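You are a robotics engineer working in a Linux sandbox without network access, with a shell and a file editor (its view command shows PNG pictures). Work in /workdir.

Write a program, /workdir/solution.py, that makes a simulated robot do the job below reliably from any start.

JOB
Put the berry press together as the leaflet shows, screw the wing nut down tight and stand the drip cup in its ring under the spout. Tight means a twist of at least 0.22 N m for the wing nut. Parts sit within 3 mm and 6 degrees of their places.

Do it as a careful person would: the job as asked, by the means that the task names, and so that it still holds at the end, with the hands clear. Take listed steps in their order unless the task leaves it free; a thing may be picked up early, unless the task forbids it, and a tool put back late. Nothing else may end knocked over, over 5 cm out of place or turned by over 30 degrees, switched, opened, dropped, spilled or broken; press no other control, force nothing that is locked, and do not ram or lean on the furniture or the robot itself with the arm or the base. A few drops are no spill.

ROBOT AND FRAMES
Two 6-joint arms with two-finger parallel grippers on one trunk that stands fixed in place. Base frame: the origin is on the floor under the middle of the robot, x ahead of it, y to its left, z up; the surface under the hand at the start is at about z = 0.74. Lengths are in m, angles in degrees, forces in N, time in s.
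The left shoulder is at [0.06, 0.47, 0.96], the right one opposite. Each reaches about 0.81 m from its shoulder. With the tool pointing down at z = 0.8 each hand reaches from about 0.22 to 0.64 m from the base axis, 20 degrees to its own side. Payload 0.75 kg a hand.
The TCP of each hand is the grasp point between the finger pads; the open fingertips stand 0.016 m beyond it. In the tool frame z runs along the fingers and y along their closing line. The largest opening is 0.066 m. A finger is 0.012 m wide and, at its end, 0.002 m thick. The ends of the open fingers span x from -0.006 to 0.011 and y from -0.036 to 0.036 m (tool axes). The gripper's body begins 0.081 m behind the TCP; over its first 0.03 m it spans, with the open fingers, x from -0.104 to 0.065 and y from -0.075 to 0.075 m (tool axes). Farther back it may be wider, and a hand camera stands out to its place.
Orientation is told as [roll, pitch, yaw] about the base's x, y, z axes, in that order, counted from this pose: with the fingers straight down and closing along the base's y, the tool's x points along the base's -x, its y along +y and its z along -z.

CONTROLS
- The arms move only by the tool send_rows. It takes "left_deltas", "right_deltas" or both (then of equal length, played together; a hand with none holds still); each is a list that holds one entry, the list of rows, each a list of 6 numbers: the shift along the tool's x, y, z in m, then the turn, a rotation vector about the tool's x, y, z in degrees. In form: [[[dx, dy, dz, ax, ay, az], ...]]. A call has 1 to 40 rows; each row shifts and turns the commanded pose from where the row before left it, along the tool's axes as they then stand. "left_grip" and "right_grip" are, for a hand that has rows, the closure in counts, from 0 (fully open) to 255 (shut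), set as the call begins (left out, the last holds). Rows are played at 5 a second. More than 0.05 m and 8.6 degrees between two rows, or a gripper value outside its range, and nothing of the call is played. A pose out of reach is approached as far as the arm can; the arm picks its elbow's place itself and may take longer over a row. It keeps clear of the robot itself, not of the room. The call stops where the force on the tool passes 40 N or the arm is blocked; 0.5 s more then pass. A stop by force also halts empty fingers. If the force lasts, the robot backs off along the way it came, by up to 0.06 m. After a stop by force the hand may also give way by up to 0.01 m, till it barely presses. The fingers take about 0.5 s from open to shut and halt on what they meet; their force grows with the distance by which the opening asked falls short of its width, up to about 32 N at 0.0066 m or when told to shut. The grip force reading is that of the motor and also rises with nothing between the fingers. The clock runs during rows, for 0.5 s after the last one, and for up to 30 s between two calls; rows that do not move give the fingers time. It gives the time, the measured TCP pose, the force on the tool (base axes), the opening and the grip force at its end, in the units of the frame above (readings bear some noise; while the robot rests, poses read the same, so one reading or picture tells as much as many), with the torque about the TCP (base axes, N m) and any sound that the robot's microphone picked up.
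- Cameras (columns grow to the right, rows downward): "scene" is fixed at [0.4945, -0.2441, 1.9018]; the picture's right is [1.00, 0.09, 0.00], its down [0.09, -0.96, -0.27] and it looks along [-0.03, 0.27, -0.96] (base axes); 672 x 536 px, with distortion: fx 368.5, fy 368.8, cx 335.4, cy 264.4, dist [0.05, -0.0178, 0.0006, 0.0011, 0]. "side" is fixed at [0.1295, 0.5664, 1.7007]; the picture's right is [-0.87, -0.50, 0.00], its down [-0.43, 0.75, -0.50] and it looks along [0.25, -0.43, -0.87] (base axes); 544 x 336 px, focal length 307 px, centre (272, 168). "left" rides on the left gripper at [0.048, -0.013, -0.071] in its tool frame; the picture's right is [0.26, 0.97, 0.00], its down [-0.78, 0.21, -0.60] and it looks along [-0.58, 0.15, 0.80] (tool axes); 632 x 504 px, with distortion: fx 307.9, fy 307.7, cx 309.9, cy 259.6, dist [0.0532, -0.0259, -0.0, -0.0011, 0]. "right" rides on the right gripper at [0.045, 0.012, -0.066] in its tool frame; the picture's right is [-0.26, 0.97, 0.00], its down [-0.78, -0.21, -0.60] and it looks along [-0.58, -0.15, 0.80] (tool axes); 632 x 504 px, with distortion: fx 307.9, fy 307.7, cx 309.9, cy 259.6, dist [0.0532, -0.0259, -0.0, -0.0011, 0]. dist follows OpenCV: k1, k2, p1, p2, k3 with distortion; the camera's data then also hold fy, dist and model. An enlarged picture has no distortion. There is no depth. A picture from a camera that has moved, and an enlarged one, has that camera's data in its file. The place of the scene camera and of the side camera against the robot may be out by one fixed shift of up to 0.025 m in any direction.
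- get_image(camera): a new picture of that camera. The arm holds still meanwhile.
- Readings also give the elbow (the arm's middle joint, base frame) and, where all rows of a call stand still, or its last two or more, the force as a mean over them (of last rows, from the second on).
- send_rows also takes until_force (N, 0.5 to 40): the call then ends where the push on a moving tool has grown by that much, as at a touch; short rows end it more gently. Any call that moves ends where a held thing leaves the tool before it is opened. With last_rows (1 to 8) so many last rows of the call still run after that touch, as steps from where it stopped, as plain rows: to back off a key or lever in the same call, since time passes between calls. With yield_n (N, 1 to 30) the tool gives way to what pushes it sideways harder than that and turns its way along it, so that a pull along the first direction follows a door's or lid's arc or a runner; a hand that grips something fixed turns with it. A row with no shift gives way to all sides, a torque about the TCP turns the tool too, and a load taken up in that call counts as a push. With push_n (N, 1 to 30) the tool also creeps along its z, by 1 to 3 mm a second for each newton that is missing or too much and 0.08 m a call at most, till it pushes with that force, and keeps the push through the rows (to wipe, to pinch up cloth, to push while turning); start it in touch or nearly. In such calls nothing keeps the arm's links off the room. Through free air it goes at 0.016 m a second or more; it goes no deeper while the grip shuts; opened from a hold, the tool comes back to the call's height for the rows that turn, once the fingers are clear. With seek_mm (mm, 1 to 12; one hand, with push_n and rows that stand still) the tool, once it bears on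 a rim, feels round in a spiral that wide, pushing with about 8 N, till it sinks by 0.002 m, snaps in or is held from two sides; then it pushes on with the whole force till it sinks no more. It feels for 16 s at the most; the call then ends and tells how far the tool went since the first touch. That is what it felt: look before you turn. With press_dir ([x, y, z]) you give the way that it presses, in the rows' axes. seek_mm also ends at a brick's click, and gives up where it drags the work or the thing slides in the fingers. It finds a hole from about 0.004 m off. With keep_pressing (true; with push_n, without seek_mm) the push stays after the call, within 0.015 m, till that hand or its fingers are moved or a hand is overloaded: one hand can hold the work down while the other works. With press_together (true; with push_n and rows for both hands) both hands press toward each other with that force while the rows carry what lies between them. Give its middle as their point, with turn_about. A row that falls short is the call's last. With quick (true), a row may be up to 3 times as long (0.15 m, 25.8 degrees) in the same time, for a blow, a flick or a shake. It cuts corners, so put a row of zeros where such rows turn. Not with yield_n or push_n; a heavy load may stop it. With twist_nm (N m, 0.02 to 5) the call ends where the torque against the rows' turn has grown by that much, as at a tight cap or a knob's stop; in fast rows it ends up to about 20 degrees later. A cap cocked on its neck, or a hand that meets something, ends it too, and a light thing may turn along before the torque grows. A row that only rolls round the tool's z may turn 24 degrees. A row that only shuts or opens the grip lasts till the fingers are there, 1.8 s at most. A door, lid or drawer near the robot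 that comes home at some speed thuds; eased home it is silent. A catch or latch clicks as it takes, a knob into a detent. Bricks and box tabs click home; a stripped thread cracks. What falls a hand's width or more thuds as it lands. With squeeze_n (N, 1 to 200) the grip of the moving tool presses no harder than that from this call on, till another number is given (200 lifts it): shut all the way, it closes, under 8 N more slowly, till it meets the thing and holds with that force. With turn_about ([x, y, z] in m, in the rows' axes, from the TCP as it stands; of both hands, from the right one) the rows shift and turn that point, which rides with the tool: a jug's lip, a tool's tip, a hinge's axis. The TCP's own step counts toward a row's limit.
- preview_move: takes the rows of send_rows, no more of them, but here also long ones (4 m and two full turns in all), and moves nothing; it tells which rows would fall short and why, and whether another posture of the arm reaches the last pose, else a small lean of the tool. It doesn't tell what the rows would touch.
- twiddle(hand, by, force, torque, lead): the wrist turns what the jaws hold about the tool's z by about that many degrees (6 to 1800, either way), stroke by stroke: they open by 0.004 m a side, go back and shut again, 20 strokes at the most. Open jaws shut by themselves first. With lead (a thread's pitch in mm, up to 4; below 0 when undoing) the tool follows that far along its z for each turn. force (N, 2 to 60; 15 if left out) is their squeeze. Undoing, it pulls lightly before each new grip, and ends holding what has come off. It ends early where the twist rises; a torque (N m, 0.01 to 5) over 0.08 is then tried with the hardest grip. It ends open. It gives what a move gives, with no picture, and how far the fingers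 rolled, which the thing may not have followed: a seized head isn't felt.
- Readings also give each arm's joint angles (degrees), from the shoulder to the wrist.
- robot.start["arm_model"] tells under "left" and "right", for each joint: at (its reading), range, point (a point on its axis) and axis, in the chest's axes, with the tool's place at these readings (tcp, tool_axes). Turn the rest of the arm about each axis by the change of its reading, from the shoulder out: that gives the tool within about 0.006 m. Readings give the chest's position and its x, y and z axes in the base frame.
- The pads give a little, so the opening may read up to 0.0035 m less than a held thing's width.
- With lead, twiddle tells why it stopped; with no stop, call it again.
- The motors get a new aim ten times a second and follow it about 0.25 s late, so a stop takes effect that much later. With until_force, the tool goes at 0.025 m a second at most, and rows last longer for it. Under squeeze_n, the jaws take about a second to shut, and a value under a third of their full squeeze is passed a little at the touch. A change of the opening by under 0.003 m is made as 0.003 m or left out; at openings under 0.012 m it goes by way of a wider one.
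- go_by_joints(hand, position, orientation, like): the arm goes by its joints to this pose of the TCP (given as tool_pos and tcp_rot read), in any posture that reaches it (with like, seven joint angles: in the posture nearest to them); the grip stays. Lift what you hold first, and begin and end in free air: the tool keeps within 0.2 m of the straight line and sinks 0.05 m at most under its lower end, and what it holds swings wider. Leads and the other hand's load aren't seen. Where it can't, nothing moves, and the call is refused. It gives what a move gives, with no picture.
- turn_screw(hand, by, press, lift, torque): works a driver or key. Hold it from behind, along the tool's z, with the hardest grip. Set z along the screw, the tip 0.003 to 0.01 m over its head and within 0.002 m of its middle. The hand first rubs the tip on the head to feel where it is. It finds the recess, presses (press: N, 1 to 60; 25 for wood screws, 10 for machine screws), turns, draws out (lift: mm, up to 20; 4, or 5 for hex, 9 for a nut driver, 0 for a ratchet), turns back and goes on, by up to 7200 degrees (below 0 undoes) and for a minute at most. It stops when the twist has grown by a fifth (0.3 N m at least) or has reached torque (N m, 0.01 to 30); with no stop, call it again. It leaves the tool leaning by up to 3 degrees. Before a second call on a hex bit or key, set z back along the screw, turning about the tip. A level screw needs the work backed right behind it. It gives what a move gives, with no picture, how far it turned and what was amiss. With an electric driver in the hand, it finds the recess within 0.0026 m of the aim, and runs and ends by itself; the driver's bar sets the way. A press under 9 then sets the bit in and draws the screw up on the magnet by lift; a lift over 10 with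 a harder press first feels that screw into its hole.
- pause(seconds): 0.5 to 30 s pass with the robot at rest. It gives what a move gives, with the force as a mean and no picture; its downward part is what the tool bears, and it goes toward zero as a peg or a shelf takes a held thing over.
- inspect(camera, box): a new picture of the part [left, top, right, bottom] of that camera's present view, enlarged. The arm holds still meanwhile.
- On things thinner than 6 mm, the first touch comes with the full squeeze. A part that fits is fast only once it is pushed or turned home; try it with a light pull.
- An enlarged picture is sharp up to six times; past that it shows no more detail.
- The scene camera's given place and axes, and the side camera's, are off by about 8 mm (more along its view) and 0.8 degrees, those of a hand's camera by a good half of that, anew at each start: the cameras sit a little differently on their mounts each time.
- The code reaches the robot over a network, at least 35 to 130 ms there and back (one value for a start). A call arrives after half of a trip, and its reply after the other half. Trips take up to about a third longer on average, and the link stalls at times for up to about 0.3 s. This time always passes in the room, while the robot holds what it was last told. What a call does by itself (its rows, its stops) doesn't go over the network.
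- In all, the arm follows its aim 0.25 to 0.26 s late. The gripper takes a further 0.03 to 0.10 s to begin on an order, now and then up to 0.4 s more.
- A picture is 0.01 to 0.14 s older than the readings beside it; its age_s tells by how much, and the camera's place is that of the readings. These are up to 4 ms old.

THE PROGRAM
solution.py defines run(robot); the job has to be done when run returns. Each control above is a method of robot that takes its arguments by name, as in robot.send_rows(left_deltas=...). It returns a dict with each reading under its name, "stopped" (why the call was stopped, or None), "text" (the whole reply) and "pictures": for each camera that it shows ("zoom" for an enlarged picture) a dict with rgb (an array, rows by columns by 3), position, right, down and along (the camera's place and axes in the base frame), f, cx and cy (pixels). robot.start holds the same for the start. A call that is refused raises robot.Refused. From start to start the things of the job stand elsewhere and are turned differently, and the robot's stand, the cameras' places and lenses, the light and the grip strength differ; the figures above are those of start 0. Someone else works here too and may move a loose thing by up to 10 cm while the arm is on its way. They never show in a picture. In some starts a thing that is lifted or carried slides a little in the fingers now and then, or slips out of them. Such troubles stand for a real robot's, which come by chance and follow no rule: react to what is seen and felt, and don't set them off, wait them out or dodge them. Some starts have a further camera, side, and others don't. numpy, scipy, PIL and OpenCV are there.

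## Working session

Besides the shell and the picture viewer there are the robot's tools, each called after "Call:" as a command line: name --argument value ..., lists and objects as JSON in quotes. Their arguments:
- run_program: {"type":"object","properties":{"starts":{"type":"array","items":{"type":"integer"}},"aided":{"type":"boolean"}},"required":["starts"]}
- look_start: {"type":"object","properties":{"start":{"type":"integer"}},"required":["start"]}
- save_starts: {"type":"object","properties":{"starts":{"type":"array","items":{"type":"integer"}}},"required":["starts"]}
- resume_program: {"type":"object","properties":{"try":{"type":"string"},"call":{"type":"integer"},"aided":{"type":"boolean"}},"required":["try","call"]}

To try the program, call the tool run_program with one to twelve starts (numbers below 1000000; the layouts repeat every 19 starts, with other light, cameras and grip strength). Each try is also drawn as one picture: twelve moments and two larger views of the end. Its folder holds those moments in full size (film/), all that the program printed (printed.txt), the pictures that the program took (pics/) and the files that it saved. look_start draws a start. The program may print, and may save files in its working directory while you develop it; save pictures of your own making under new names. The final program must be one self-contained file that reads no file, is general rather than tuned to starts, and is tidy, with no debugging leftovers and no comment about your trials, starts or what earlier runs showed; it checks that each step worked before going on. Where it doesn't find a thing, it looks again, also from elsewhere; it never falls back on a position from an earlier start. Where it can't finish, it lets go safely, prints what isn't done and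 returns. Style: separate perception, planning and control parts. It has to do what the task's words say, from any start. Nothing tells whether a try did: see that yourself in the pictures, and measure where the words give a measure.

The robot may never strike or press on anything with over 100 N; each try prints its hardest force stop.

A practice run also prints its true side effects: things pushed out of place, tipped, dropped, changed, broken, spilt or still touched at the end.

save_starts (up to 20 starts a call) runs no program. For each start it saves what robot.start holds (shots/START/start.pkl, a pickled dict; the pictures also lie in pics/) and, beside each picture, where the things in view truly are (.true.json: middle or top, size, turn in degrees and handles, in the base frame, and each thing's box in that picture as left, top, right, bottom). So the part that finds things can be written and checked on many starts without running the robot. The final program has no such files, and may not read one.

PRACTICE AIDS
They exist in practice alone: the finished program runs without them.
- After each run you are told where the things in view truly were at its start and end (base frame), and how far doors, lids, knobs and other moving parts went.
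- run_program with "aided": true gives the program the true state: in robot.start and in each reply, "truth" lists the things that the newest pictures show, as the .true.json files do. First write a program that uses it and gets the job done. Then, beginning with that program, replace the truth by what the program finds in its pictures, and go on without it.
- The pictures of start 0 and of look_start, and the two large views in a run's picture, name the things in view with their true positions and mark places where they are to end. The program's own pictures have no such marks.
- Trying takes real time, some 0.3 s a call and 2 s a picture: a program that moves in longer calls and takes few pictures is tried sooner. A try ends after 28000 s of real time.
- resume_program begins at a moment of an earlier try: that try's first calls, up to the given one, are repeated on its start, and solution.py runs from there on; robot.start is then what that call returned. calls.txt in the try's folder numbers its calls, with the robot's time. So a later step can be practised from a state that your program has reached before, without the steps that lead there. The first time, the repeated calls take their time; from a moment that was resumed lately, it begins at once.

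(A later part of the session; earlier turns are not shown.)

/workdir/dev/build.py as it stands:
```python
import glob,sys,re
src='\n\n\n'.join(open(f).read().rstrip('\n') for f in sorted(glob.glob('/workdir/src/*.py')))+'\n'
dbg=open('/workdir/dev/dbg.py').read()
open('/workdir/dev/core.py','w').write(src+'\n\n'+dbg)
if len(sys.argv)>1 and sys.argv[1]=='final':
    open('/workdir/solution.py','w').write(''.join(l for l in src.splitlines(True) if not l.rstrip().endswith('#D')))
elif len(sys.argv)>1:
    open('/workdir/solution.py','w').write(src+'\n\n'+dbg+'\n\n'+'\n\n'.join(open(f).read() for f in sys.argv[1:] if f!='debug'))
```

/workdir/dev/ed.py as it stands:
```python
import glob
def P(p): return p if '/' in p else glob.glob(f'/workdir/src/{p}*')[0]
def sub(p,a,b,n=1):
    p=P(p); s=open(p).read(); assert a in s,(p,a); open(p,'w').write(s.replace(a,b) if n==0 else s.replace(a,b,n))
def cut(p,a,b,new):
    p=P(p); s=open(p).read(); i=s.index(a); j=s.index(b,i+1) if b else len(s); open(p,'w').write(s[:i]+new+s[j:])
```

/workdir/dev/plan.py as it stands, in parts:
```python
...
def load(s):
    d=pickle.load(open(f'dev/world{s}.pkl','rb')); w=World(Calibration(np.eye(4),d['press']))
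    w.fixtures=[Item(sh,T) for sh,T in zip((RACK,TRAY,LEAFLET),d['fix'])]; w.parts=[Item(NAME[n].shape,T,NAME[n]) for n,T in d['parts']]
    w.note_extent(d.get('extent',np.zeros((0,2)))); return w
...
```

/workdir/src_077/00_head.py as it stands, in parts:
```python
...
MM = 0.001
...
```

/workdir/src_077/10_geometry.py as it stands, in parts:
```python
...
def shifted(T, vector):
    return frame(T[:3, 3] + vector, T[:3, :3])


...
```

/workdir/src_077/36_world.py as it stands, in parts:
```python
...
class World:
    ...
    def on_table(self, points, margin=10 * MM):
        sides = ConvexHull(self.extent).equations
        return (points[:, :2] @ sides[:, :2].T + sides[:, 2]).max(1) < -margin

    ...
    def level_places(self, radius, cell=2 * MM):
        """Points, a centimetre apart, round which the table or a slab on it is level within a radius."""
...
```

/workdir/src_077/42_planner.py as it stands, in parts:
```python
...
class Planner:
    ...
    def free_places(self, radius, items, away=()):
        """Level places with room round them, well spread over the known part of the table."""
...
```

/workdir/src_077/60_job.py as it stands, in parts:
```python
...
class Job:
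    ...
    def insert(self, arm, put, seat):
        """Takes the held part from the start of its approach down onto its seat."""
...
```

```bash
cd /workdir && cmp solution.py dev/final_077.py && echo same_as_tested; ls runs/078_start98 runs/078_start98/film | head -30; ls runs/078_start98/pics | wc -l; head -5 runs/078_start98/calls.txt | cut -c1-200; grep -n -i "stop\|left the tool\|reach" runs/078_start98/calls.txt | cut -c1-220 | head -20
```

```text
same_as_tested
runs/078_start98:
calls.txt
film
film.png
pics
printed.txt
solution.py

runs/078_start98/film:
00_0s.png
01_84s.png
02_161s.png
03_289s.png
04_454s.png
05_682s.png
06_863s.png
07_974s.png
08_1173s.png
09_1415s.png
10_1740s.png
11_2054s.png
562
1 4.2 s send_rows
2 6.2 s send_rows
3 11.6 s send_rows
4 13.6 s send_rows
5 13.6 s get_image
```

View /workdir/runs/078_start98/film.png

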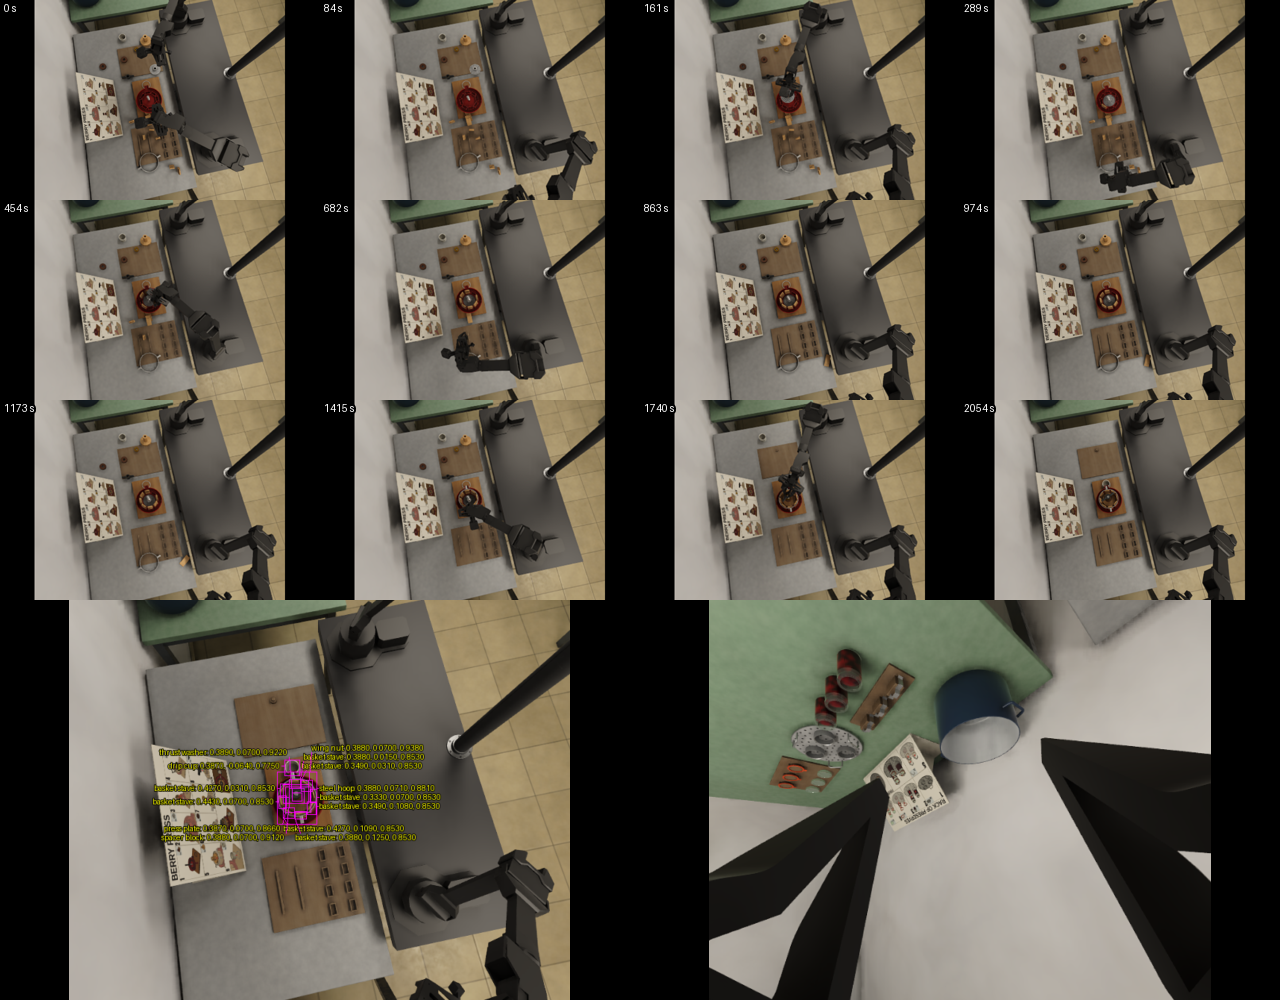

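```bash
cd /workdir && python3 - <<'E'
import cv2,glob,numpy as np
fs=sorted(glob.glob('runs/078_start98/film/*.png'))[1:9]
ims=[]
for f in fs:
    i=cv2.imread(f); h,w=i.shape[:2]
    c=cv2.resize(i[int(.55*h):,int(.25*w):int(.7*w)],None,fx=1.3*672/w,fy=1.3*672/w,interpolation=cv2.INTER_CUBIC)
    cv2.putText(c,f.split('/')[-1],(4,16),0,.55,(0,255,255),1); ims.append(c)
cv2.imwrite('/tmp/s98.jpg',np.vstack([np.hstack(ims[:4]),np.hstack(ims[4:])]))
E
for d in runs/077_* runs/078_*; do echo "$d: $(cmp -s $d/solution.py solution.py && echo same) $(wc -l < $d/printed.txt) lines; $(tail -1 $d/printed.txt)"; done
grep -n "^import\|^from" solution.py; grep -n -i "truth\|pickle\|\bopen(\|start [0-9]\|trial run\|debug" solution.py | head
```

```text
runs/077_start92: same 1 lines; The press is together, the nut is tight, the cup is in its ring.
runs/077_start93: same 1 lines; The press is together, the nut is tight, the cup is in its ring.
runs/077_start94: same 1 lines; The press is together, the nut is tight, the cup is in its ring.
runs/077_start95: same 2 lines; The press is together, the nut is tight, the cup is in its ring.
runs/077_start96: same 2 lines; The press is together, the nut is tight, the cup is in its ring.
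runs/078_start100: same 1 lines; The press is together, the nut is tight, the cup is in its ring.
runs/078_start101: same 1 lines; The press is together, the nut is tight, the cup is in its ring.
runs/078_start102: same 1 lines; The press is together, the nut is tight, the cup is in its ring.
runs/078_start97: same 1 lines; The press is together, the nut is tight, the cup is in its ring.
runs/078_start98: same 8 lines; The press is together, the nut is tight, the cup is in its ring.
runs/078_start99: same 1 lines; The press is together, the nut is tight, the cup is in its ring.
7:import contextlib
8:import copy
9:import functools
10:import itertools
11:import math
13:import cv2
14:import numpy as np
15:from numpy.lib.stride_tricks import sliding_window_view
16:from scipy.linalg import block_diag
17:from scipy.optimize import linprog
18:from scipy.spatial import ConvexHull
19:from scipy.spatial.transform import Rotation
```

View /tmp/s98.jpg

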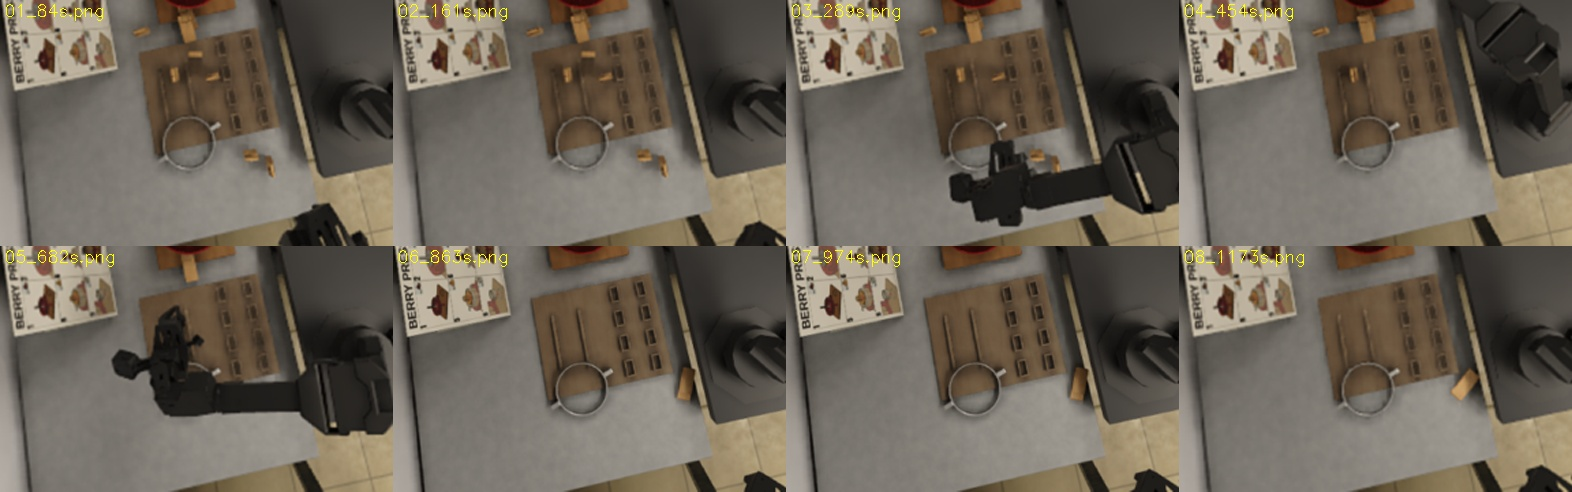

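```bash
cd /workdir && awk '$2>690 && $2<870' runs/078_start98/calls.txt | awk '{print $1":"$2":"$4}' | grep -v "send_rows\|inspect" | tr '\n' ' '; echo; python3 - <<'E'
import cv2,glob,os,json,numpy as np
t={int(l.split()[0]):float(l.split()[1]) for l in open('runs/078_start98/calls.txt')}
fs=sorted(glob.glob('runs/078_start98/pics/*.png')+glob.glob('runs/078_start98/pics/*.jpg'),key=lambda f:int(os.path.basename(f).split('_')[0]))
print(len(fs),[os.path.basename(f) for f in fs[:4]],[os.path.basename(f) for f in fs[-3:]])
calls=[l.split() for l in open('runs/078_start98/calls.txt')]
shots=[(int(c[0]),float(c[1])) for c in calls if c[3] in('get_image','inspect')]
print(len(shots))
E
```

```text
338:696.5:get_image 348:719.3:get_image 351:726.4:get_image 361:748.5:get_image 364:752.6:get_image 368:761.0:get_image 383:802.1:get_image 386:815.3:get_image 401:850.8:get_image 404:862.8:get_image 
281 ['000_scene.png', '000_left.png', '000_right.png', '000_side.png'] ['1052_right.png', '1055_right.png', '1065_right.png']
277
```

```bash
cd /workdir && python3 - <<'E'
import cv2,glob,os,json,numpy as np
fs=sorted(glob.glob('runs/078_start98/pics/*.png'),key=lambda f:int(os.path.basename(f).split('_')[0]))[4:]
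calls=[l.split() for l in open('runs/078_start98/calls.txt')]
shots=[(int(c[0]),float(c[1])) for c in calls if c[3] in('get_image','inspect')]
ims=[]
for f,(c,t) in zip(fs,shots):
    if 715<t<1330 and 'zoom' not in f and 'scene' not in f:
        i=cv2.resize(cv2.imread(f),(316,252)); cv2.putText(i,f'c{c} {t:.0f}s',(4,16),0,.55,(0,255,255),1); ims.append(i)
        print(c,t,os.path.basename(f),np.round(json.load(open(f[:-3]+'json'))['position'],3))
ims=ims[:25]; ims+=[ims[0]*0]*(-len(ims)%5)
cv2.imwrite('/tmp/s98.jpg',np.vstack([np.hstack(ims[k:k+5]) for k in range(0,len(ims),5)]))
E
grep -n "def free_places" -A22 src/42_planner.py; grep -n "def free_spots" -A16 src/42_planner.py
```

```text
348 719.3 389_left.png [0.316 0.565 0.906]
351 726.4 392_left.png [0.317 0.568 0.877]
361 748.5 402_left.png [0.262 0.534 0.99 ]
364 752.6 405_left.png [0.222 0.537 0.918]
383 802.1 426_left.png [0.311 0.66  0.818]
401 850.8 444_left.png [0.266 0.616 0.929]
432 923.8 476_left.png [0.223 0.385 0.914]
435 939.7 480_left.png [0.302 0.655 0.828]
466 1011.2 511_left.png [0.223 0.386 0.915]
471 1025.2 517_left.png [0.235 0.49  0.88 ]
481 1045.5 527_left.png [0.529 0.631 0.88 ]
485 1060.6 531_left.png [0.322 0.543 0.928]
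488 1070.0 534_left.png [0.354 0.558 0.904]
525 1147.7 572_left.png [0.247 0.478 0.957]
528 1155.5 575_left.png [0.243 0.493 0.871]
553 1206.5 601_left.png [0.361 0.612 0.87 ]
558 1220.0 606_left.png [0.288 0.549 0.864]
566 1233.0 614_left.png [0.19  0.49  0.979]
570 1245.2 619_left.png [0.475 0.323 0.921]
573 1249.1 622_left.png [0.474 0.319 0.897]
602 1298.9 651_left.png [0.466 0.265 1.003]
605 1302.9 654_left.png [0.457 0.271 0.926]
616 1329.0 665_left.png [0.364 0.017 0.993]
443:    def free_places(self, radius, items, away=()):
444-        """Level places with room round them, well spread over the known part of the table."""
445-        grid = self.world.level_places(radius + 6 * MM)
446-        reaches = np.array([np.linalg.norm((grid - kin.shoulder)[:, :2], axis=1) for kin in self.kinematics.values()])
447-        grid = grid[(reaches.min(0) > 0.22) & (reaches.min(0) < 0.64)]
448-        for point in away:
449-            grid = grid[np.linalg.norm(grid[:, :2] - point[:2], axis=1) > 0.16]
450-        column = np.vstack([circle(radius, z) for z in np.arange(30, 110, 19) * MM] + [30 * MM * Z])
451-        loose = [item for item in items if item.kind]
452-        room = np.minimum(clearance(grid[:, None] + column, 0.0, items, 0, 28 * MM),
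453-                          clearance(grid[:, None] + 5 * MM * Z, radius, loose, -NEVER, 28 * MM))
454-        far = np.max([np.linalg.norm(grid - kin.shoulder, axis=1) for kin in self.kinematics.values()], axis=0)
455-        places = []
456-        for k in np.argsort(0.1 * far - room):
457-            if room[k] > 14 * MM and all(np.linalg.norm(grid[k] - other) > 0.035 + 0.2 * max(far[k] - 0.72, 0)
458-                                         for other in places):
459-                places.append(grid[k])
460-        return places
461-
462-    def crank(self, foot):
463-        """The most upright way for a hand to crank the nut."""
464-        choices = []
465-        for hand, tilt, azimuth, roll in itertools.product(HANDS, range(0, 55, 5), (-15, 0, 15), (0, 180)):
432:    def free_spots(self, kind, items, lying, away=()):
433-        """Goals for setting a part down for a while: upright, and for a stave also lying if asked."""
434-        postures = [upright((0, 0, 0), yaw * DEG) for yaw in (np.arange(0, 180, 22.5) if kind.fold else [0])]
435-        spots = [shifted(T, place) for place in self.free_places(kind.radius, items, away) for T in postures]
436-        if lying and kind is STAVE:
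437-            on_face = frame((-kind.height / 2, 0, 7 * MM), turn(Y * 90 * DEG))
438-            on_edge = frame((0, kind.height / 2, 16 * MM), turn(X * 90 * DEG))
439-            spots += [upright(place, yaw * DEG) @ T for place in self.free_places(42 * MM, items, away)
440-                      for yaw in range(0, 360, 30) for T in (on_face, on_edge)]
441-        return [free_spot(kind, seat) for seat in spots]
442-
443-    def free_places(self, radius, items, away=()):
444-        """Level places with room round them, well spread over the known part of the table."""
445-        grid = self.world.level_places(radius + 6 * MM)
446-        reaches = np.array([np.linalg.norm((grid - kin.shoulder)[:, :2], axis=1) for kin in self.kinematics.values()])
447-        grid = grid[(reaches.min(0) > 0.22) & (reaches.min(0) < 0.64)]
448-        for point in away:
```

View /tmp/s98.jpg

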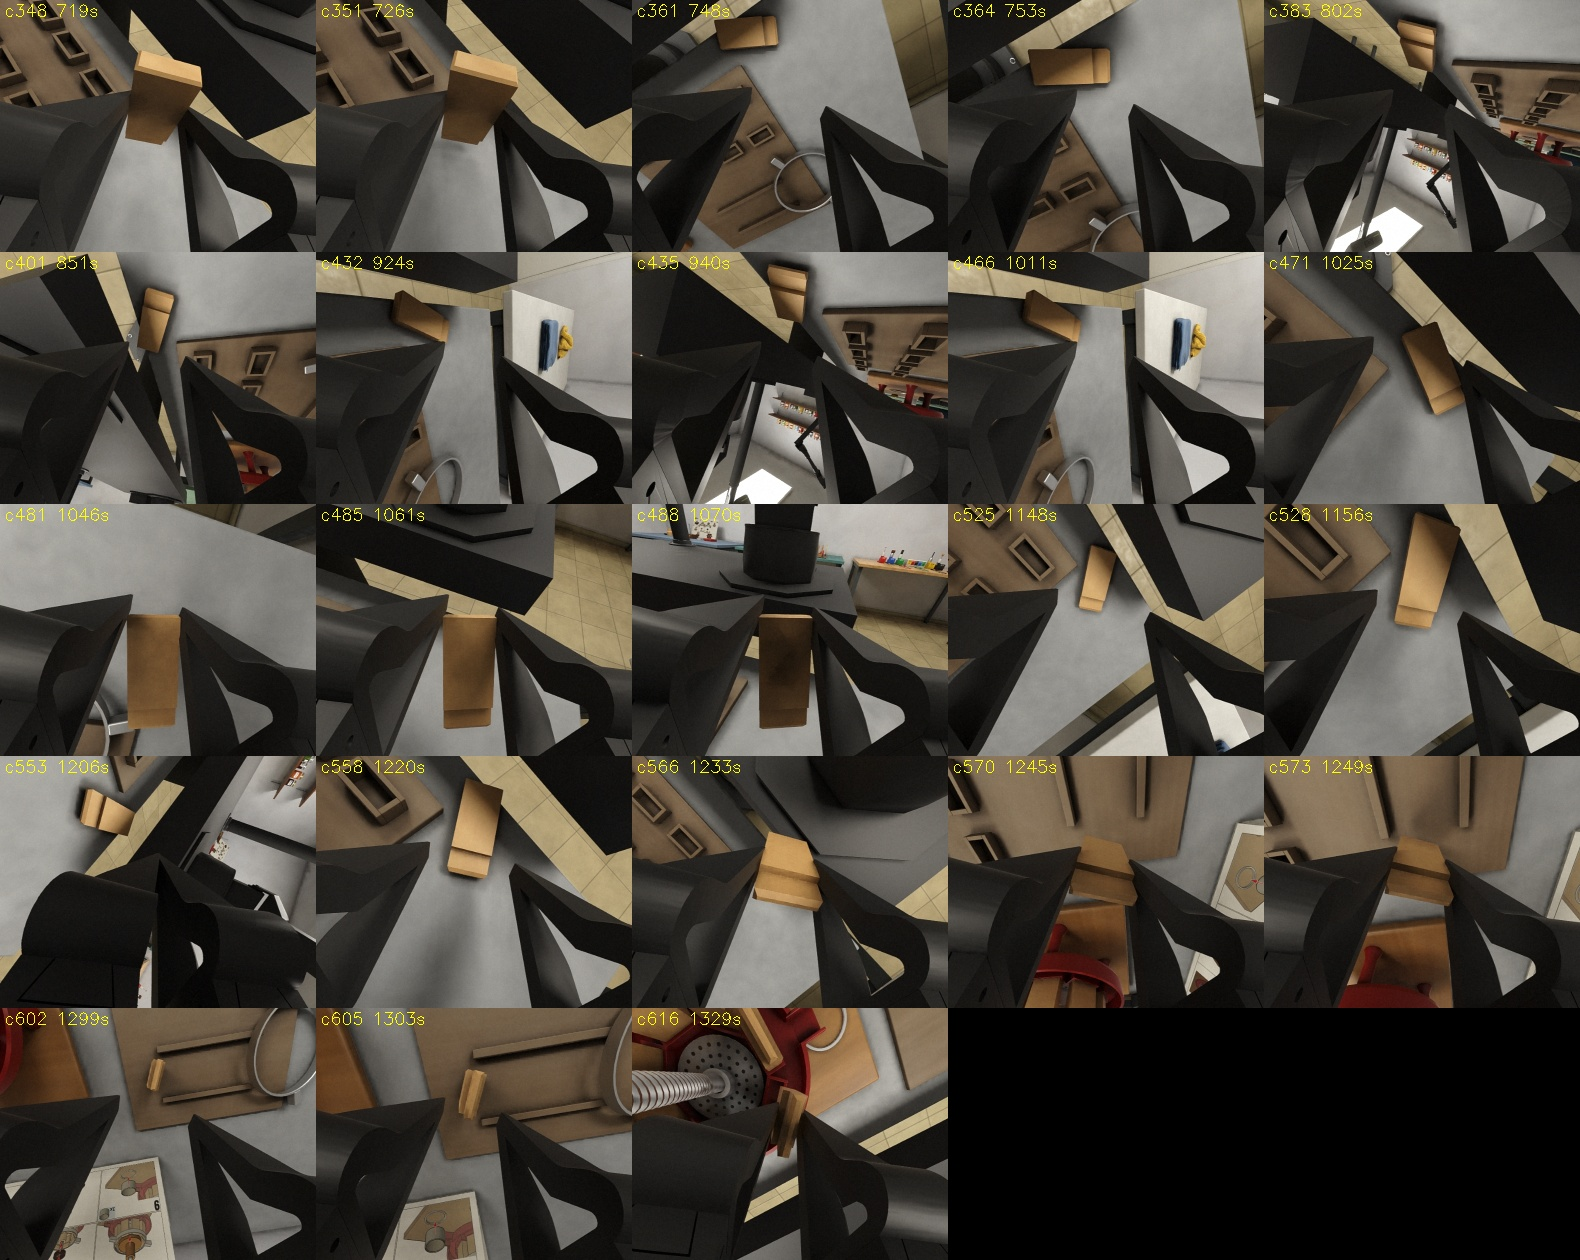

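```bash
cd /workdir && export OMP_NUM_THREADS=1 && cat dev/pa.sh && python3 dev/build.py && (T=250 bash dev/pa.sh "range(19)" 4.5 > /tmp/before.txt 2>&1); cut -c1-200 /tmp/before.txt | tail -45; grep -n "free_places\|free_spots\|level_places" src/*.py | cut -c1-170
```

```text
export OMP_NUM_THREADS=1; cd /workdir; python3 dev/build.py
(timeout ${T:-570} python3 dev/dry.py "list($1)[::2]" $2 > /tmp/p1 2>&1 & timeout ${T:-570} python3 dev/dry.py "list($1)[1::2]" $2 > /tmp/p2 2>&1; wait); cat /tmp/p1 /tmp/p2
0 ok 12s moves 17
2 ok 17s moves 17
4 ok 22s moves 16 
   spacer DRAG o66 at[61,3]:l 3.2 r4 t-38 by[31.0, 74.0] 11s
6 ok 6s moves 16
8 ok 5s moves 16
10 ok 17s moves 18
12 ok 9s moves 16
14 ok 16s moves 16 
   spacer DRAG o66 at[62,1]:r 2.8 r4 t-50 by[-0.0, -80.0] 10s
16 ok 14s moves 19 
   spacer at[64,6]:l 1.9 w50z10 t-45 o66 > spot[37,7]:l 1.3 w50z10 t-45 o65 > spot[37,7]:l 0.3 w50z9 t10 o65 > lower:l 0.2 w50z9 t10 o65 2s
18 ok 5s moves 17 
   wing n at[76,-33]:r 2.0 w32z15 t-45 o54 > spot[54,-35]:r 1.5 w32z15 t-45 o47 > spot[54,-35]:r 0.4 w32z15 t25 o47 > wing :r 0.5 w32z15 t25 o47 1s
1 ok 5s moves 16
3 ok 21s moves 17
5 ok 18s moves 21 
   drip c at[63,7]:l 1.6 w54z24 t-35 o66 > spot[27,14]:l 0.8 w54z24 t-35 o66 > spot[27,14]:l 0.3 w54z24 t-5 o66 > drip :l 0.3 w54z24 t-5 o66 1s
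7 ok 27s moves 19
9 ok 9s moves 17
11 ok 14s moves 19
13 ok 8s moves 16
15 ok 11s moves 17
17 ok 11s moves 18
src/36_world.py:85:    def level_places(self, radius, cell=2 * MM):
src/42_planner.py:331:        spots = self.free_spots(goal.kind, items, any(part.T[2, 2] < 0.9 for part in parts), away)
src/42_planner.py:344:        spots = [] if chain else self.free_spots(goal.kind, items, True)
src/42_planner.py:432:    def free_spots(self, kind, items, lying, away=()):
src/42_planner.py:435:        spots = [shifted(T, place) for place in self.free_places(kind.radius, items, away) for T in postures]
src/42_planner.py:439:            spots += [upright(place, yaw * DEG) @ T for place in self.free_places(42 * MM, items, away)
src/42_planner.py:443:    def free_places(self, radius, items, away=()):
src/42_planner.py:445:        grid = self.world.level_places(radius + 6 * MM)
src/60_job.py:442:            return tipping_goal(nuts[0], self.planner.free_places(NUT.radius, self.planner.obstacles(nuts)))
```

```bash
cd /workdir && export OMP_NUM_THREADS=1 && python3 - <<'E'
import sys; sys.path.insert(0,'dev')
from ed import *
sub('42','''        spots = [shifted(T, place) for place in self.free_places(kind.radius, items, away) for T in postures]
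''','''        places = self.free_places(kind.radius, items, away, margin=0.7 * kind.height)
        spots = [shifted(T, place) for place in places for T in postures]
''')
sub('42','''    def free_places(self, radius, items, away=()):
        """Level places with room round them, well spread over the known part of the table."""
        grid = self.world.level_places(radius + 6 * MM)
''','''    def free_places(self, radius, items, away=(), margin=0.0):
        """Level places with room round them, well spread over the known part of the table.

        The margin to its edge keeps a part on the table if it topples.
        """
        grid = self.world.level_places(radius + 6 * MM)
        grid = grid[self.world.on_table(grid, margin)]
''')
E
python3 dev/build.py && python3 -c "
import sys; sys.path.insert(0,'dev'); import core
print([(k.name,round(k.radius*1e3+6),round(k.height*700)) for k in core.KINDS])"; (T=250 bash dev/pa.sh "range(19)" 4.5 > /tmp/after.txt 2>&1); cut -c1-200 /tmp/after.txt | tail -45
```

```text
[('press plate', 50, 42), ('sieve disc', 48, 15), ('drip cup', 33, 23), ('spacer block', 31, 8), ('thrust washer', 24, 6), ('wing nut', 51, 17), ('hoop', 94, 10), ('stave', 23, 55)]
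0 ok 9s moves 17
2 ok 11s moves 17
4 ok 18s moves 16 
   spacer DRAG o66 at[61,3]:l 3.2 r4 t-38 by[31.0, 74.0] 10s
6 ok 4s moves 16
8 ok 3s moves 16
10 ok 10s moves 18
12 ok 7s moves 16
14 ok 13s moves 16 
   spacer DRAG o66 at[62,1]:r 2.8 r4 t-50 by[-0.0, -80.0] 8s
16 ok 12s moves 19 
   spacer at[64,6]:l 1.9 w50z10 t-45 o66 > spot[37,7]:l 1.3 w50z10 t-45 o65 > spot[37,7]:l 0.3 w50z9 t10 o65 > lower:l 0.2 w50z9 t10 o65 2s
18 ok 4s moves 17 
   wing n at[76,-33]:r 2.0 w32z15 t-45 o54 > spot[54,-35]:r 1.5 w32z15 t-45 o47 > spot[54,-35]:r 0.4 w32z15 t25 o47 > wing :r 0.5 w32z15 t25 o47 1s
1 ok 5s moves 16
3 ok 16s moves 17
5 ok 13s moves 21 
   drip c at[63,7]:l 1.6 w54z24 t-35 o66 > spot[27,14]:l 0.8 w54z24 t-35 o66 > spot[27,14]:l 0.3 w54z24 t-5 o66 > drip :l 0.3 w54z24 t-5 o66 1s
7 ok 22s moves 19
9 ok 10s moves 17
11 ok 10s moves 19
13 ok 6s moves 16
15 ok 7s moves 17
17 ok 12s moves 18
```

```bash
cd /workdir && python3 dev/build.py final && diff dev/final_077.py solution.py; awk 'length>120{print FILENAME": "FNR": "length}' solution.py; python3 -c "import solution; print('imports ok')"; cp solution.py dev/final_079.py
```

```text
2035c2035,2036
<         spots = [shifted(T, place) for place in self.free_places(kind.radius, items, away) for T in postures]
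---
>         places = self.free_places(kind.radius, items, away, margin=0.7 * kind.height)
>         spots = [shifted(T, place) for place in places for T in postures]
2043,2044c2044,2048
<     def free_places(self, radius, items, away=()):
<         """Level places with room round them, well spread over the known part of the table."""
---
>     def free_places(self, radius, items, away=(), margin=0.0):
>         """Level places with room round them, well spread over the known part of the table.
> 
>         The margin to its edge keeps a part on the table if it topples.
>         """
2045a2050
>         grid = grid[self.world.on_table(grid, margin)]
imports ok
```

Call:
run_program --starts '[117,104,105,106,107]'

```text
start 117: the program ran to its end; ended at 1465 s after 768 calls; force stops 0; side effects: none; picture: runs/079_start117/film.png
truly, at the start (base frame, m): sieve disc middle [0.298, -0.174, 0.759], turned 177.0 degrees; basket stave middle [0.414, 0.174, 0.767], turned 90.0 degrees; basket stave middle [0.286, 0.567, 0.779], turned -4.0 degrees; basket stave middle [0.38, 0.335, 0.787], turned -84.0 degrees; basket stave middle [0.474, 0.309, 0.787], turned -2.0 degrees; basket stave middle [0.412, 0.271, 0.787], turned 77.0 degrees; basket stave middle [0.537, 0.186, 0.779], turned -82.0 degrees; basket stave middle [0.328, 0.535, 0.779], turned -95.0 degrees; basket stave middle [0.422, 0.2, 0.767], turned -90.0 degrees; steel hoop middle [0.471, 0.477, 0.758], turned -161.0 degrees; press plate middle [0.323, -0.424, 0.775], turned -5.0 degrees; spacer block middle [0.689, -0.279, 0.745], turned 84.0 degrees; spacer block middle [0.518, -0.299, 0.753], turned 156.0 degrees; thrust washer middle [0.408, -0.36, 0.76], turned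 -90.0 degrees; drip cup middle [0.498, -0.48, 0.757], turned -118.0 degrees; wing nut middle [0.511, -0.153, 0.76], turned -4.0 degrees
truly, at the end (base frame, m): sieve disc middle [0.388, 0.07, 0.825], turned 26.0 degrees; basket stave middle [0.349, 0.031, 0.853], turned -135.0 degrees; basket stave middle [0.443, 0.07, 0.853], turned 0.0 degrees; basket stave middle [0.388, 0.015, 0.853], turned 90.0 degrees; basket stave middle [0.349, 0.109, 0.853], turned -45.0 degrees; basket stave middle [0.427, 0.031, 0.853], turned 135.0 degrees; basket stave middle [0.333, 0.07, 0.853], turned 180.0 degrees; basket stave middle [0.427, 0.109, 0.853], turned 45.0 degrees; basket stave middle [0.388, 0.125, 0.853], turned -90.0 degrees; steel hoop middle [0.389, 0.07, 0.881], turned -90.0 degrees; press plate middle [0.387, 0.07, 0.866], turned 149.0 degrees; spacer block middle [0.388, 0.07, 0.912], turned 127.0 degrees; spacer block middle [0.389, 0.07, 0.901], turned 65.0 degrees; thrust washer middle [0.388, 0.07, 0.922], turned 120.0 degrees; drip cup middle [0.388, -0.065, 0.775], turned -89.0 degrees; wing nut middle [0.388, 0.07, 0.938], turned 22.0 degrees
The press is together, the nut is tight, the cup is in its ring.

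start 104: the program ran to its end; ended at 1575 s after 797 calls; force stops 0; side effects: none; picture: runs/079_start104/film.png
truly, at the start (base frame, m): sieve disc middle [0.38, -0.346, 0.759], turned 119.0 degrees; basket stave middle [0.283, -0.006, 0.779], turned -168.0 degrees; basket stave middle [0.292, 0.201, 0.787], turned 88.0 degrees; basket stave middle [0.512, 0.31, 0.787], turned 101.0 degrees; basket stave middle [0.292, 0.109, 0.787], turned 102.0 degrees; basket stave middle [0.352, 0.163, 0.787], turned -90.0 degrees; basket stave middle [0.45, 0.273, 0.787], turned -149.0 degrees; basket stave middle [0.389, 0.379, 0.779], turned 169.0 degrees; basket stave middle [0.317, 0.405, 0.779], turned -3.0 degrees; steel hoop middle [0.521, 0.142, 0.761], turned 175.0 degrees; press plate middle [0.501, -0.607, 0.77], turned -13.0 degrees; spacer block middle [0.622, -0.216, 0.745], turned 62.0 degrees; spacer block middle [0.592, -0.36, 0.753], turned 96.0 degrees; thrust washer middle [0.458, -0.51, 0.76], turned -90.0 degrees; drip cup middle [0.305, -0.611, 0.757], turned 165.0 degrees; wing nut middle [0.497, -0.319, 0.76], turned 92.0 degrees
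truly, at the end (base frame, m): sieve disc middle [0.438, -0.081, 0.825], turned -33.0 degrees; basket stave middle [0.438, -0.027, 0.853], turned 90.0 degrees; basket stave middle [0.438, -0.135, 0.853], turned 90.0 degrees; basket stave middle [0.477, -0.119, 0.853], turned -45.0 degrees; basket stave middle [0.493, -0.08, 0.853], turned 180.0 degrees; basket stave middle [0.399, -0.119, 0.853], turned 45.0 degrees; basket stave middle [0.477, -0.042, 0.853], turned 45.0 degrees; basket stave middle [0.399, -0.041, 0.853], turned -45.0 degrees; basket stave middle [0.383, -0.08, 0.853], turned -180.0 degrees; steel hoop middle [0.436, -0.08, 0.881], turned -90.0 degrees; press plate middle [0.437, -0.081, 0.866], turned -118.0 degrees; spacer block middle [0.437, -0.081, 0.912], turned 105.0 degrees; spacer block middle [0.437, -0.081, 0.901], turned 127.0 degrees; thrust washer middle [0.438, -0.081, 0.922], turned -105.0 degrees; drip cup middle [0.438, -0.213, 0.775], turned 31.0 degrees; wing nut middle [0.438, -0.08, 0.938], turned 34.0 degrees
The press is together, the nut is tight, the cup is in its ring.

start 105: the program ran to its end; ended at 1478 s after 770 calls; force stops 0; side effects: none; picture: runs/079_start105/film.png
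truly, at the start (base frame, m): sieve disc middle [0.348, -0.162, 0.759], turned -90.0 degrees; basket stave middle [0.365, 0.586, 0.747], turned -109.0 degrees; basket stave middle [0.501, 0.243, 0.759], turned -90.0 degrees; basket stave middle [0.365, 0.4, 0.787], turned -1.0 degrees; basket stave middle [0.281, 0.581, 0.779], turned -170.0 degrees; basket stave middle [0.356, 0.45, 0.787], turned -179.0 degrees; basket stave middle [0.435, 0.531, 0.787], turned -29.0 degrees; basket stave middle [0.366, 0.293, 0.787], turned -142.0 degrees; basket stave middle [0.658, 0.304, 0.771], turned 174.0 degrees; steel hoop middle [0.528, 0.412, 0.765], turned -90.0 degrees; press plate middle [0.348, -0.285, 0.778], turned -90.0 degrees; spacer block middle [0.675, -0.144, 0.745], turned 108.0 degrees; spacer block middle [0.458, -0.232, 0.753], turned -90.0 degrees; thrust washer middle [0.458, -0.31, 0.76], turned -90.0 degrees; drip cup middle [0.443, -0.421, 0.757], turned 138.0 degrees; wing nut middle [0.545, -0.401, 0.752], turned -141.0 degrees
truly, at the end (base frame, m): sieve disc middle [0.437, 0.12, 0.825], turned 135.0 degrees; basket stave middle [0.477, 0.159, 0.853], turned -135.0 degrees; basket stave middle [0.438, 0.175, 0.853], turned -90.0 degrees; basket stave middle [0.399, 0.159, 0.853], turned 135.0 degrees; basket stave middle [0.493, 0.12, 0.853], turned 180.0 degrees; basket stave middle [0.383, 0.12, 0.853], turned 0.0 degrees; basket stave middle [0.399, 0.081, 0.853], turned 45.0 degrees; basket stave middle [0.477, 0.081, 0.853], turned 135.0 degrees; basket stave middle [0.438, 0.065, 0.853], turned -90.0 degrees; steel hoop middle [0.439, 0.119, 0.881], turned -90.0 degrees; press plate middle [0.438, 0.12, 0.866], turned 106.0 degrees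; spacer block middle [0.438, 0.12, 0.912], turned 130.0 degrees; spacer block middle [0.438, 0.12, 0.901], turned -15.0 degrees; thrust washer middle [0.438, 0.12, 0.922], turned -180.0 degrees; drip cup middle [0.438, -0.014, 0.775], turned 139.0 degrees; wing nut middle [0.438, 0.12, 0.938], turned -175.0 degrees
The press is together, the nut is tight, the cup is in its ring.

start 106: the program ran to its end; ended at 1605 s after 814 calls; force stops 0; side effects: none; picture: runs/079_start106/film.png
truly, at the start (base frame, m): sieve disc middle [0.331, -0.441, 0.759], turned -87.0 degrees; basket stave middle [0.448, 0.377, 0.779], turned 117.0 degrees; basket stave middle [0.52, 0.278, 0.787], turned 64.0 degrees; basket stave middle [0.533, 0.324, 0.779], turned -132.0 degrees; basket stave middle [0.293, 0.176, 0.787], turned 164.0 degrees; basket stave middle [0.355, 0.218, 0.787], turned 34.0 degrees; basket stave middle [0.454, 0.243, 0.787], turned 25.0 degrees; basket stave middle [0.65, 0.012, 0.779], turned 151.0 degrees; basket stave middle [0.586, -0.072, 0.779], turned 107.0 degrees; steel hoop middle [0.524, 0.095, 0.761], turned 112.0 degrees; press plate middle [0.351, -0.633, 0.777], turned 13.0 degrees; spacer block middle [0.471, -0.455, 0.753], turned 61.0 degrees; spacer block middle [0.63, -0.242, 0.745], turned -140.0 degrees; thrust washer middle [0.448, -0.583, 0.76], turned -87.0 degrees; drip cup middle [0.507, -0.553, 0.765], turned 96.0 degrees; wing nut middle [0.724, -0.455, 0.752], turned 131.0 degrees
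truly, at the end (base frame, m): sieve disc middle [0.438, -0.131, 0.825], turned 79.0 degrees; basket stave middle [0.383, -0.13, 0.853], turned 180.0 degrees; basket stave middle [0.493, -0.13, 0.853], turned 180.0 degrees; basket stave middle [0.438, -0.185, 0.853], turned 90.0 degrees; basket stave middle [0.399, -0.091, 0.853], turned -45.0 degrees; basket stave middle [0.477, -0.091, 0.853], turned -135.0 degrees; basket stave middle [0.438, -0.075, 0.853], turned 90.0 degrees; basket stave middle [0.476, -0.169, 0.853], turned 135.0 degrees; basket stave middle [0.399, -0.169, 0.853], turned -135.0 degrees; steel hoop middle [0.439, -0.13, 0.881], turned 91.0 degrees; press plate middle [0.438, -0.13, 0.866], turned 137.0 degrees; spacer block middle [0.437, -0.13, 0.901], turned -118.0 degrees; spacer block middle [0.438, -0.13, 0.912], turned -139.0 degrees; thrust washer middle [0.438, -0.13, 0.922], turned -86.0 degrees; drip cup middle [0.437, -0.265, 0.775], turned 36.0 degrees; wing nut middle [0.438, -0.13, 0.938], turned 172.0 degrees
The press is together, the nut is tight, the cup is in its ring.

start 107: the program ran to its end; ended at 1505 s after 751 calls; force stops 0; side effects: none; picture: runs/079_start107/film.png
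truly, at the start (base frame, m): sieve disc middle [0.321, -0.189, 0.759], turned 173.0 degrees; basket stave middle [0.336, 0.604, 0.779], turned 45.0 degrees; basket stave middle [0.286, 0.438, 0.787], turned 104.0 degrees; basket stave middle [0.429, 0.423, 0.787], turned 15.0 degrees; basket stave middle [0.427, 0.362, 0.787], turned 32.0 degrees; basket stave middle [0.438, 0.316, 0.787], turned -103.0 degrees; basket stave middle [0.493, 0.289, 0.787], turned -16.0 degrees; basket stave middle [0.575, 0.236, 0.747], turned 140.0 degrees; basket stave middle [0.585, 0.177, 0.779], turned -25.0 degrees; steel hoop middle [0.575, 0.439, 0.76], turned -1.0 degrees; press plate middle [0.443, -0.134, 0.778], turned 176.0 degrees; spacer block middle [0.642, 0.174, 0.745], turned 82.0 degrees; spacer block middle [0.586, -0.303, 0.753], turned -5.0 degrees; thrust washer middle [0.431, -0.31, 0.76], turned -88.0 degrees; drip cup middle [0.595, -0.038, 0.757], turned -164.0 degrees; wing nut middle [0.64, -0.151, 0.752], turned 87.0 degrees
truly, at the end (base frame, m): sieve disc middle [0.438, 0.12, 0.825], turned -63.0 degrees; basket stave middle [0.438, 0.065, 0.853], turned -90.0 degrees; basket stave middle [0.477, 0.081, 0.853], turned -45.0 degrees; basket stave middle [0.493, 0.12, 0.853], turned 180.0 degrees; basket stave middle [0.399, 0.159, 0.853], turned 135.0 degrees; basket stave middle [0.477, 0.159, 0.853], turned 45.0 degrees; basket stave middle [0.438, 0.174, 0.853], turned 90.0 degrees; basket stave middle [0.4, 0.082, 0.853], turned 45.0 degrees; basket stave middle [0.383, 0.12, 0.853], turned 180.0 degrees; steel hoop middle [0.437, 0.12, 0.881], turned -90.0 degrees; press plate middle [0.438, 0.12, 0.866], turned 99.0 degrees; spacer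 block middle [0.438, 0.119, 0.901], turned 96.0 degrees; spacer block middle [0.438, 0.12, 0.912], turned 55.0 degrees; thrust washer middle [0.438, 0.12, 0.922], turned 91.0 degrees; drip cup middle [0.437, -0.013, 0.775], turned -104.0 degrees; wing nut middle [0.438, 0.12, 0.938], turned 36.0 degrees
hoop: the hoop hangs down in the fingers
The press is together, the nut is tight, the cup is in its ring.
```

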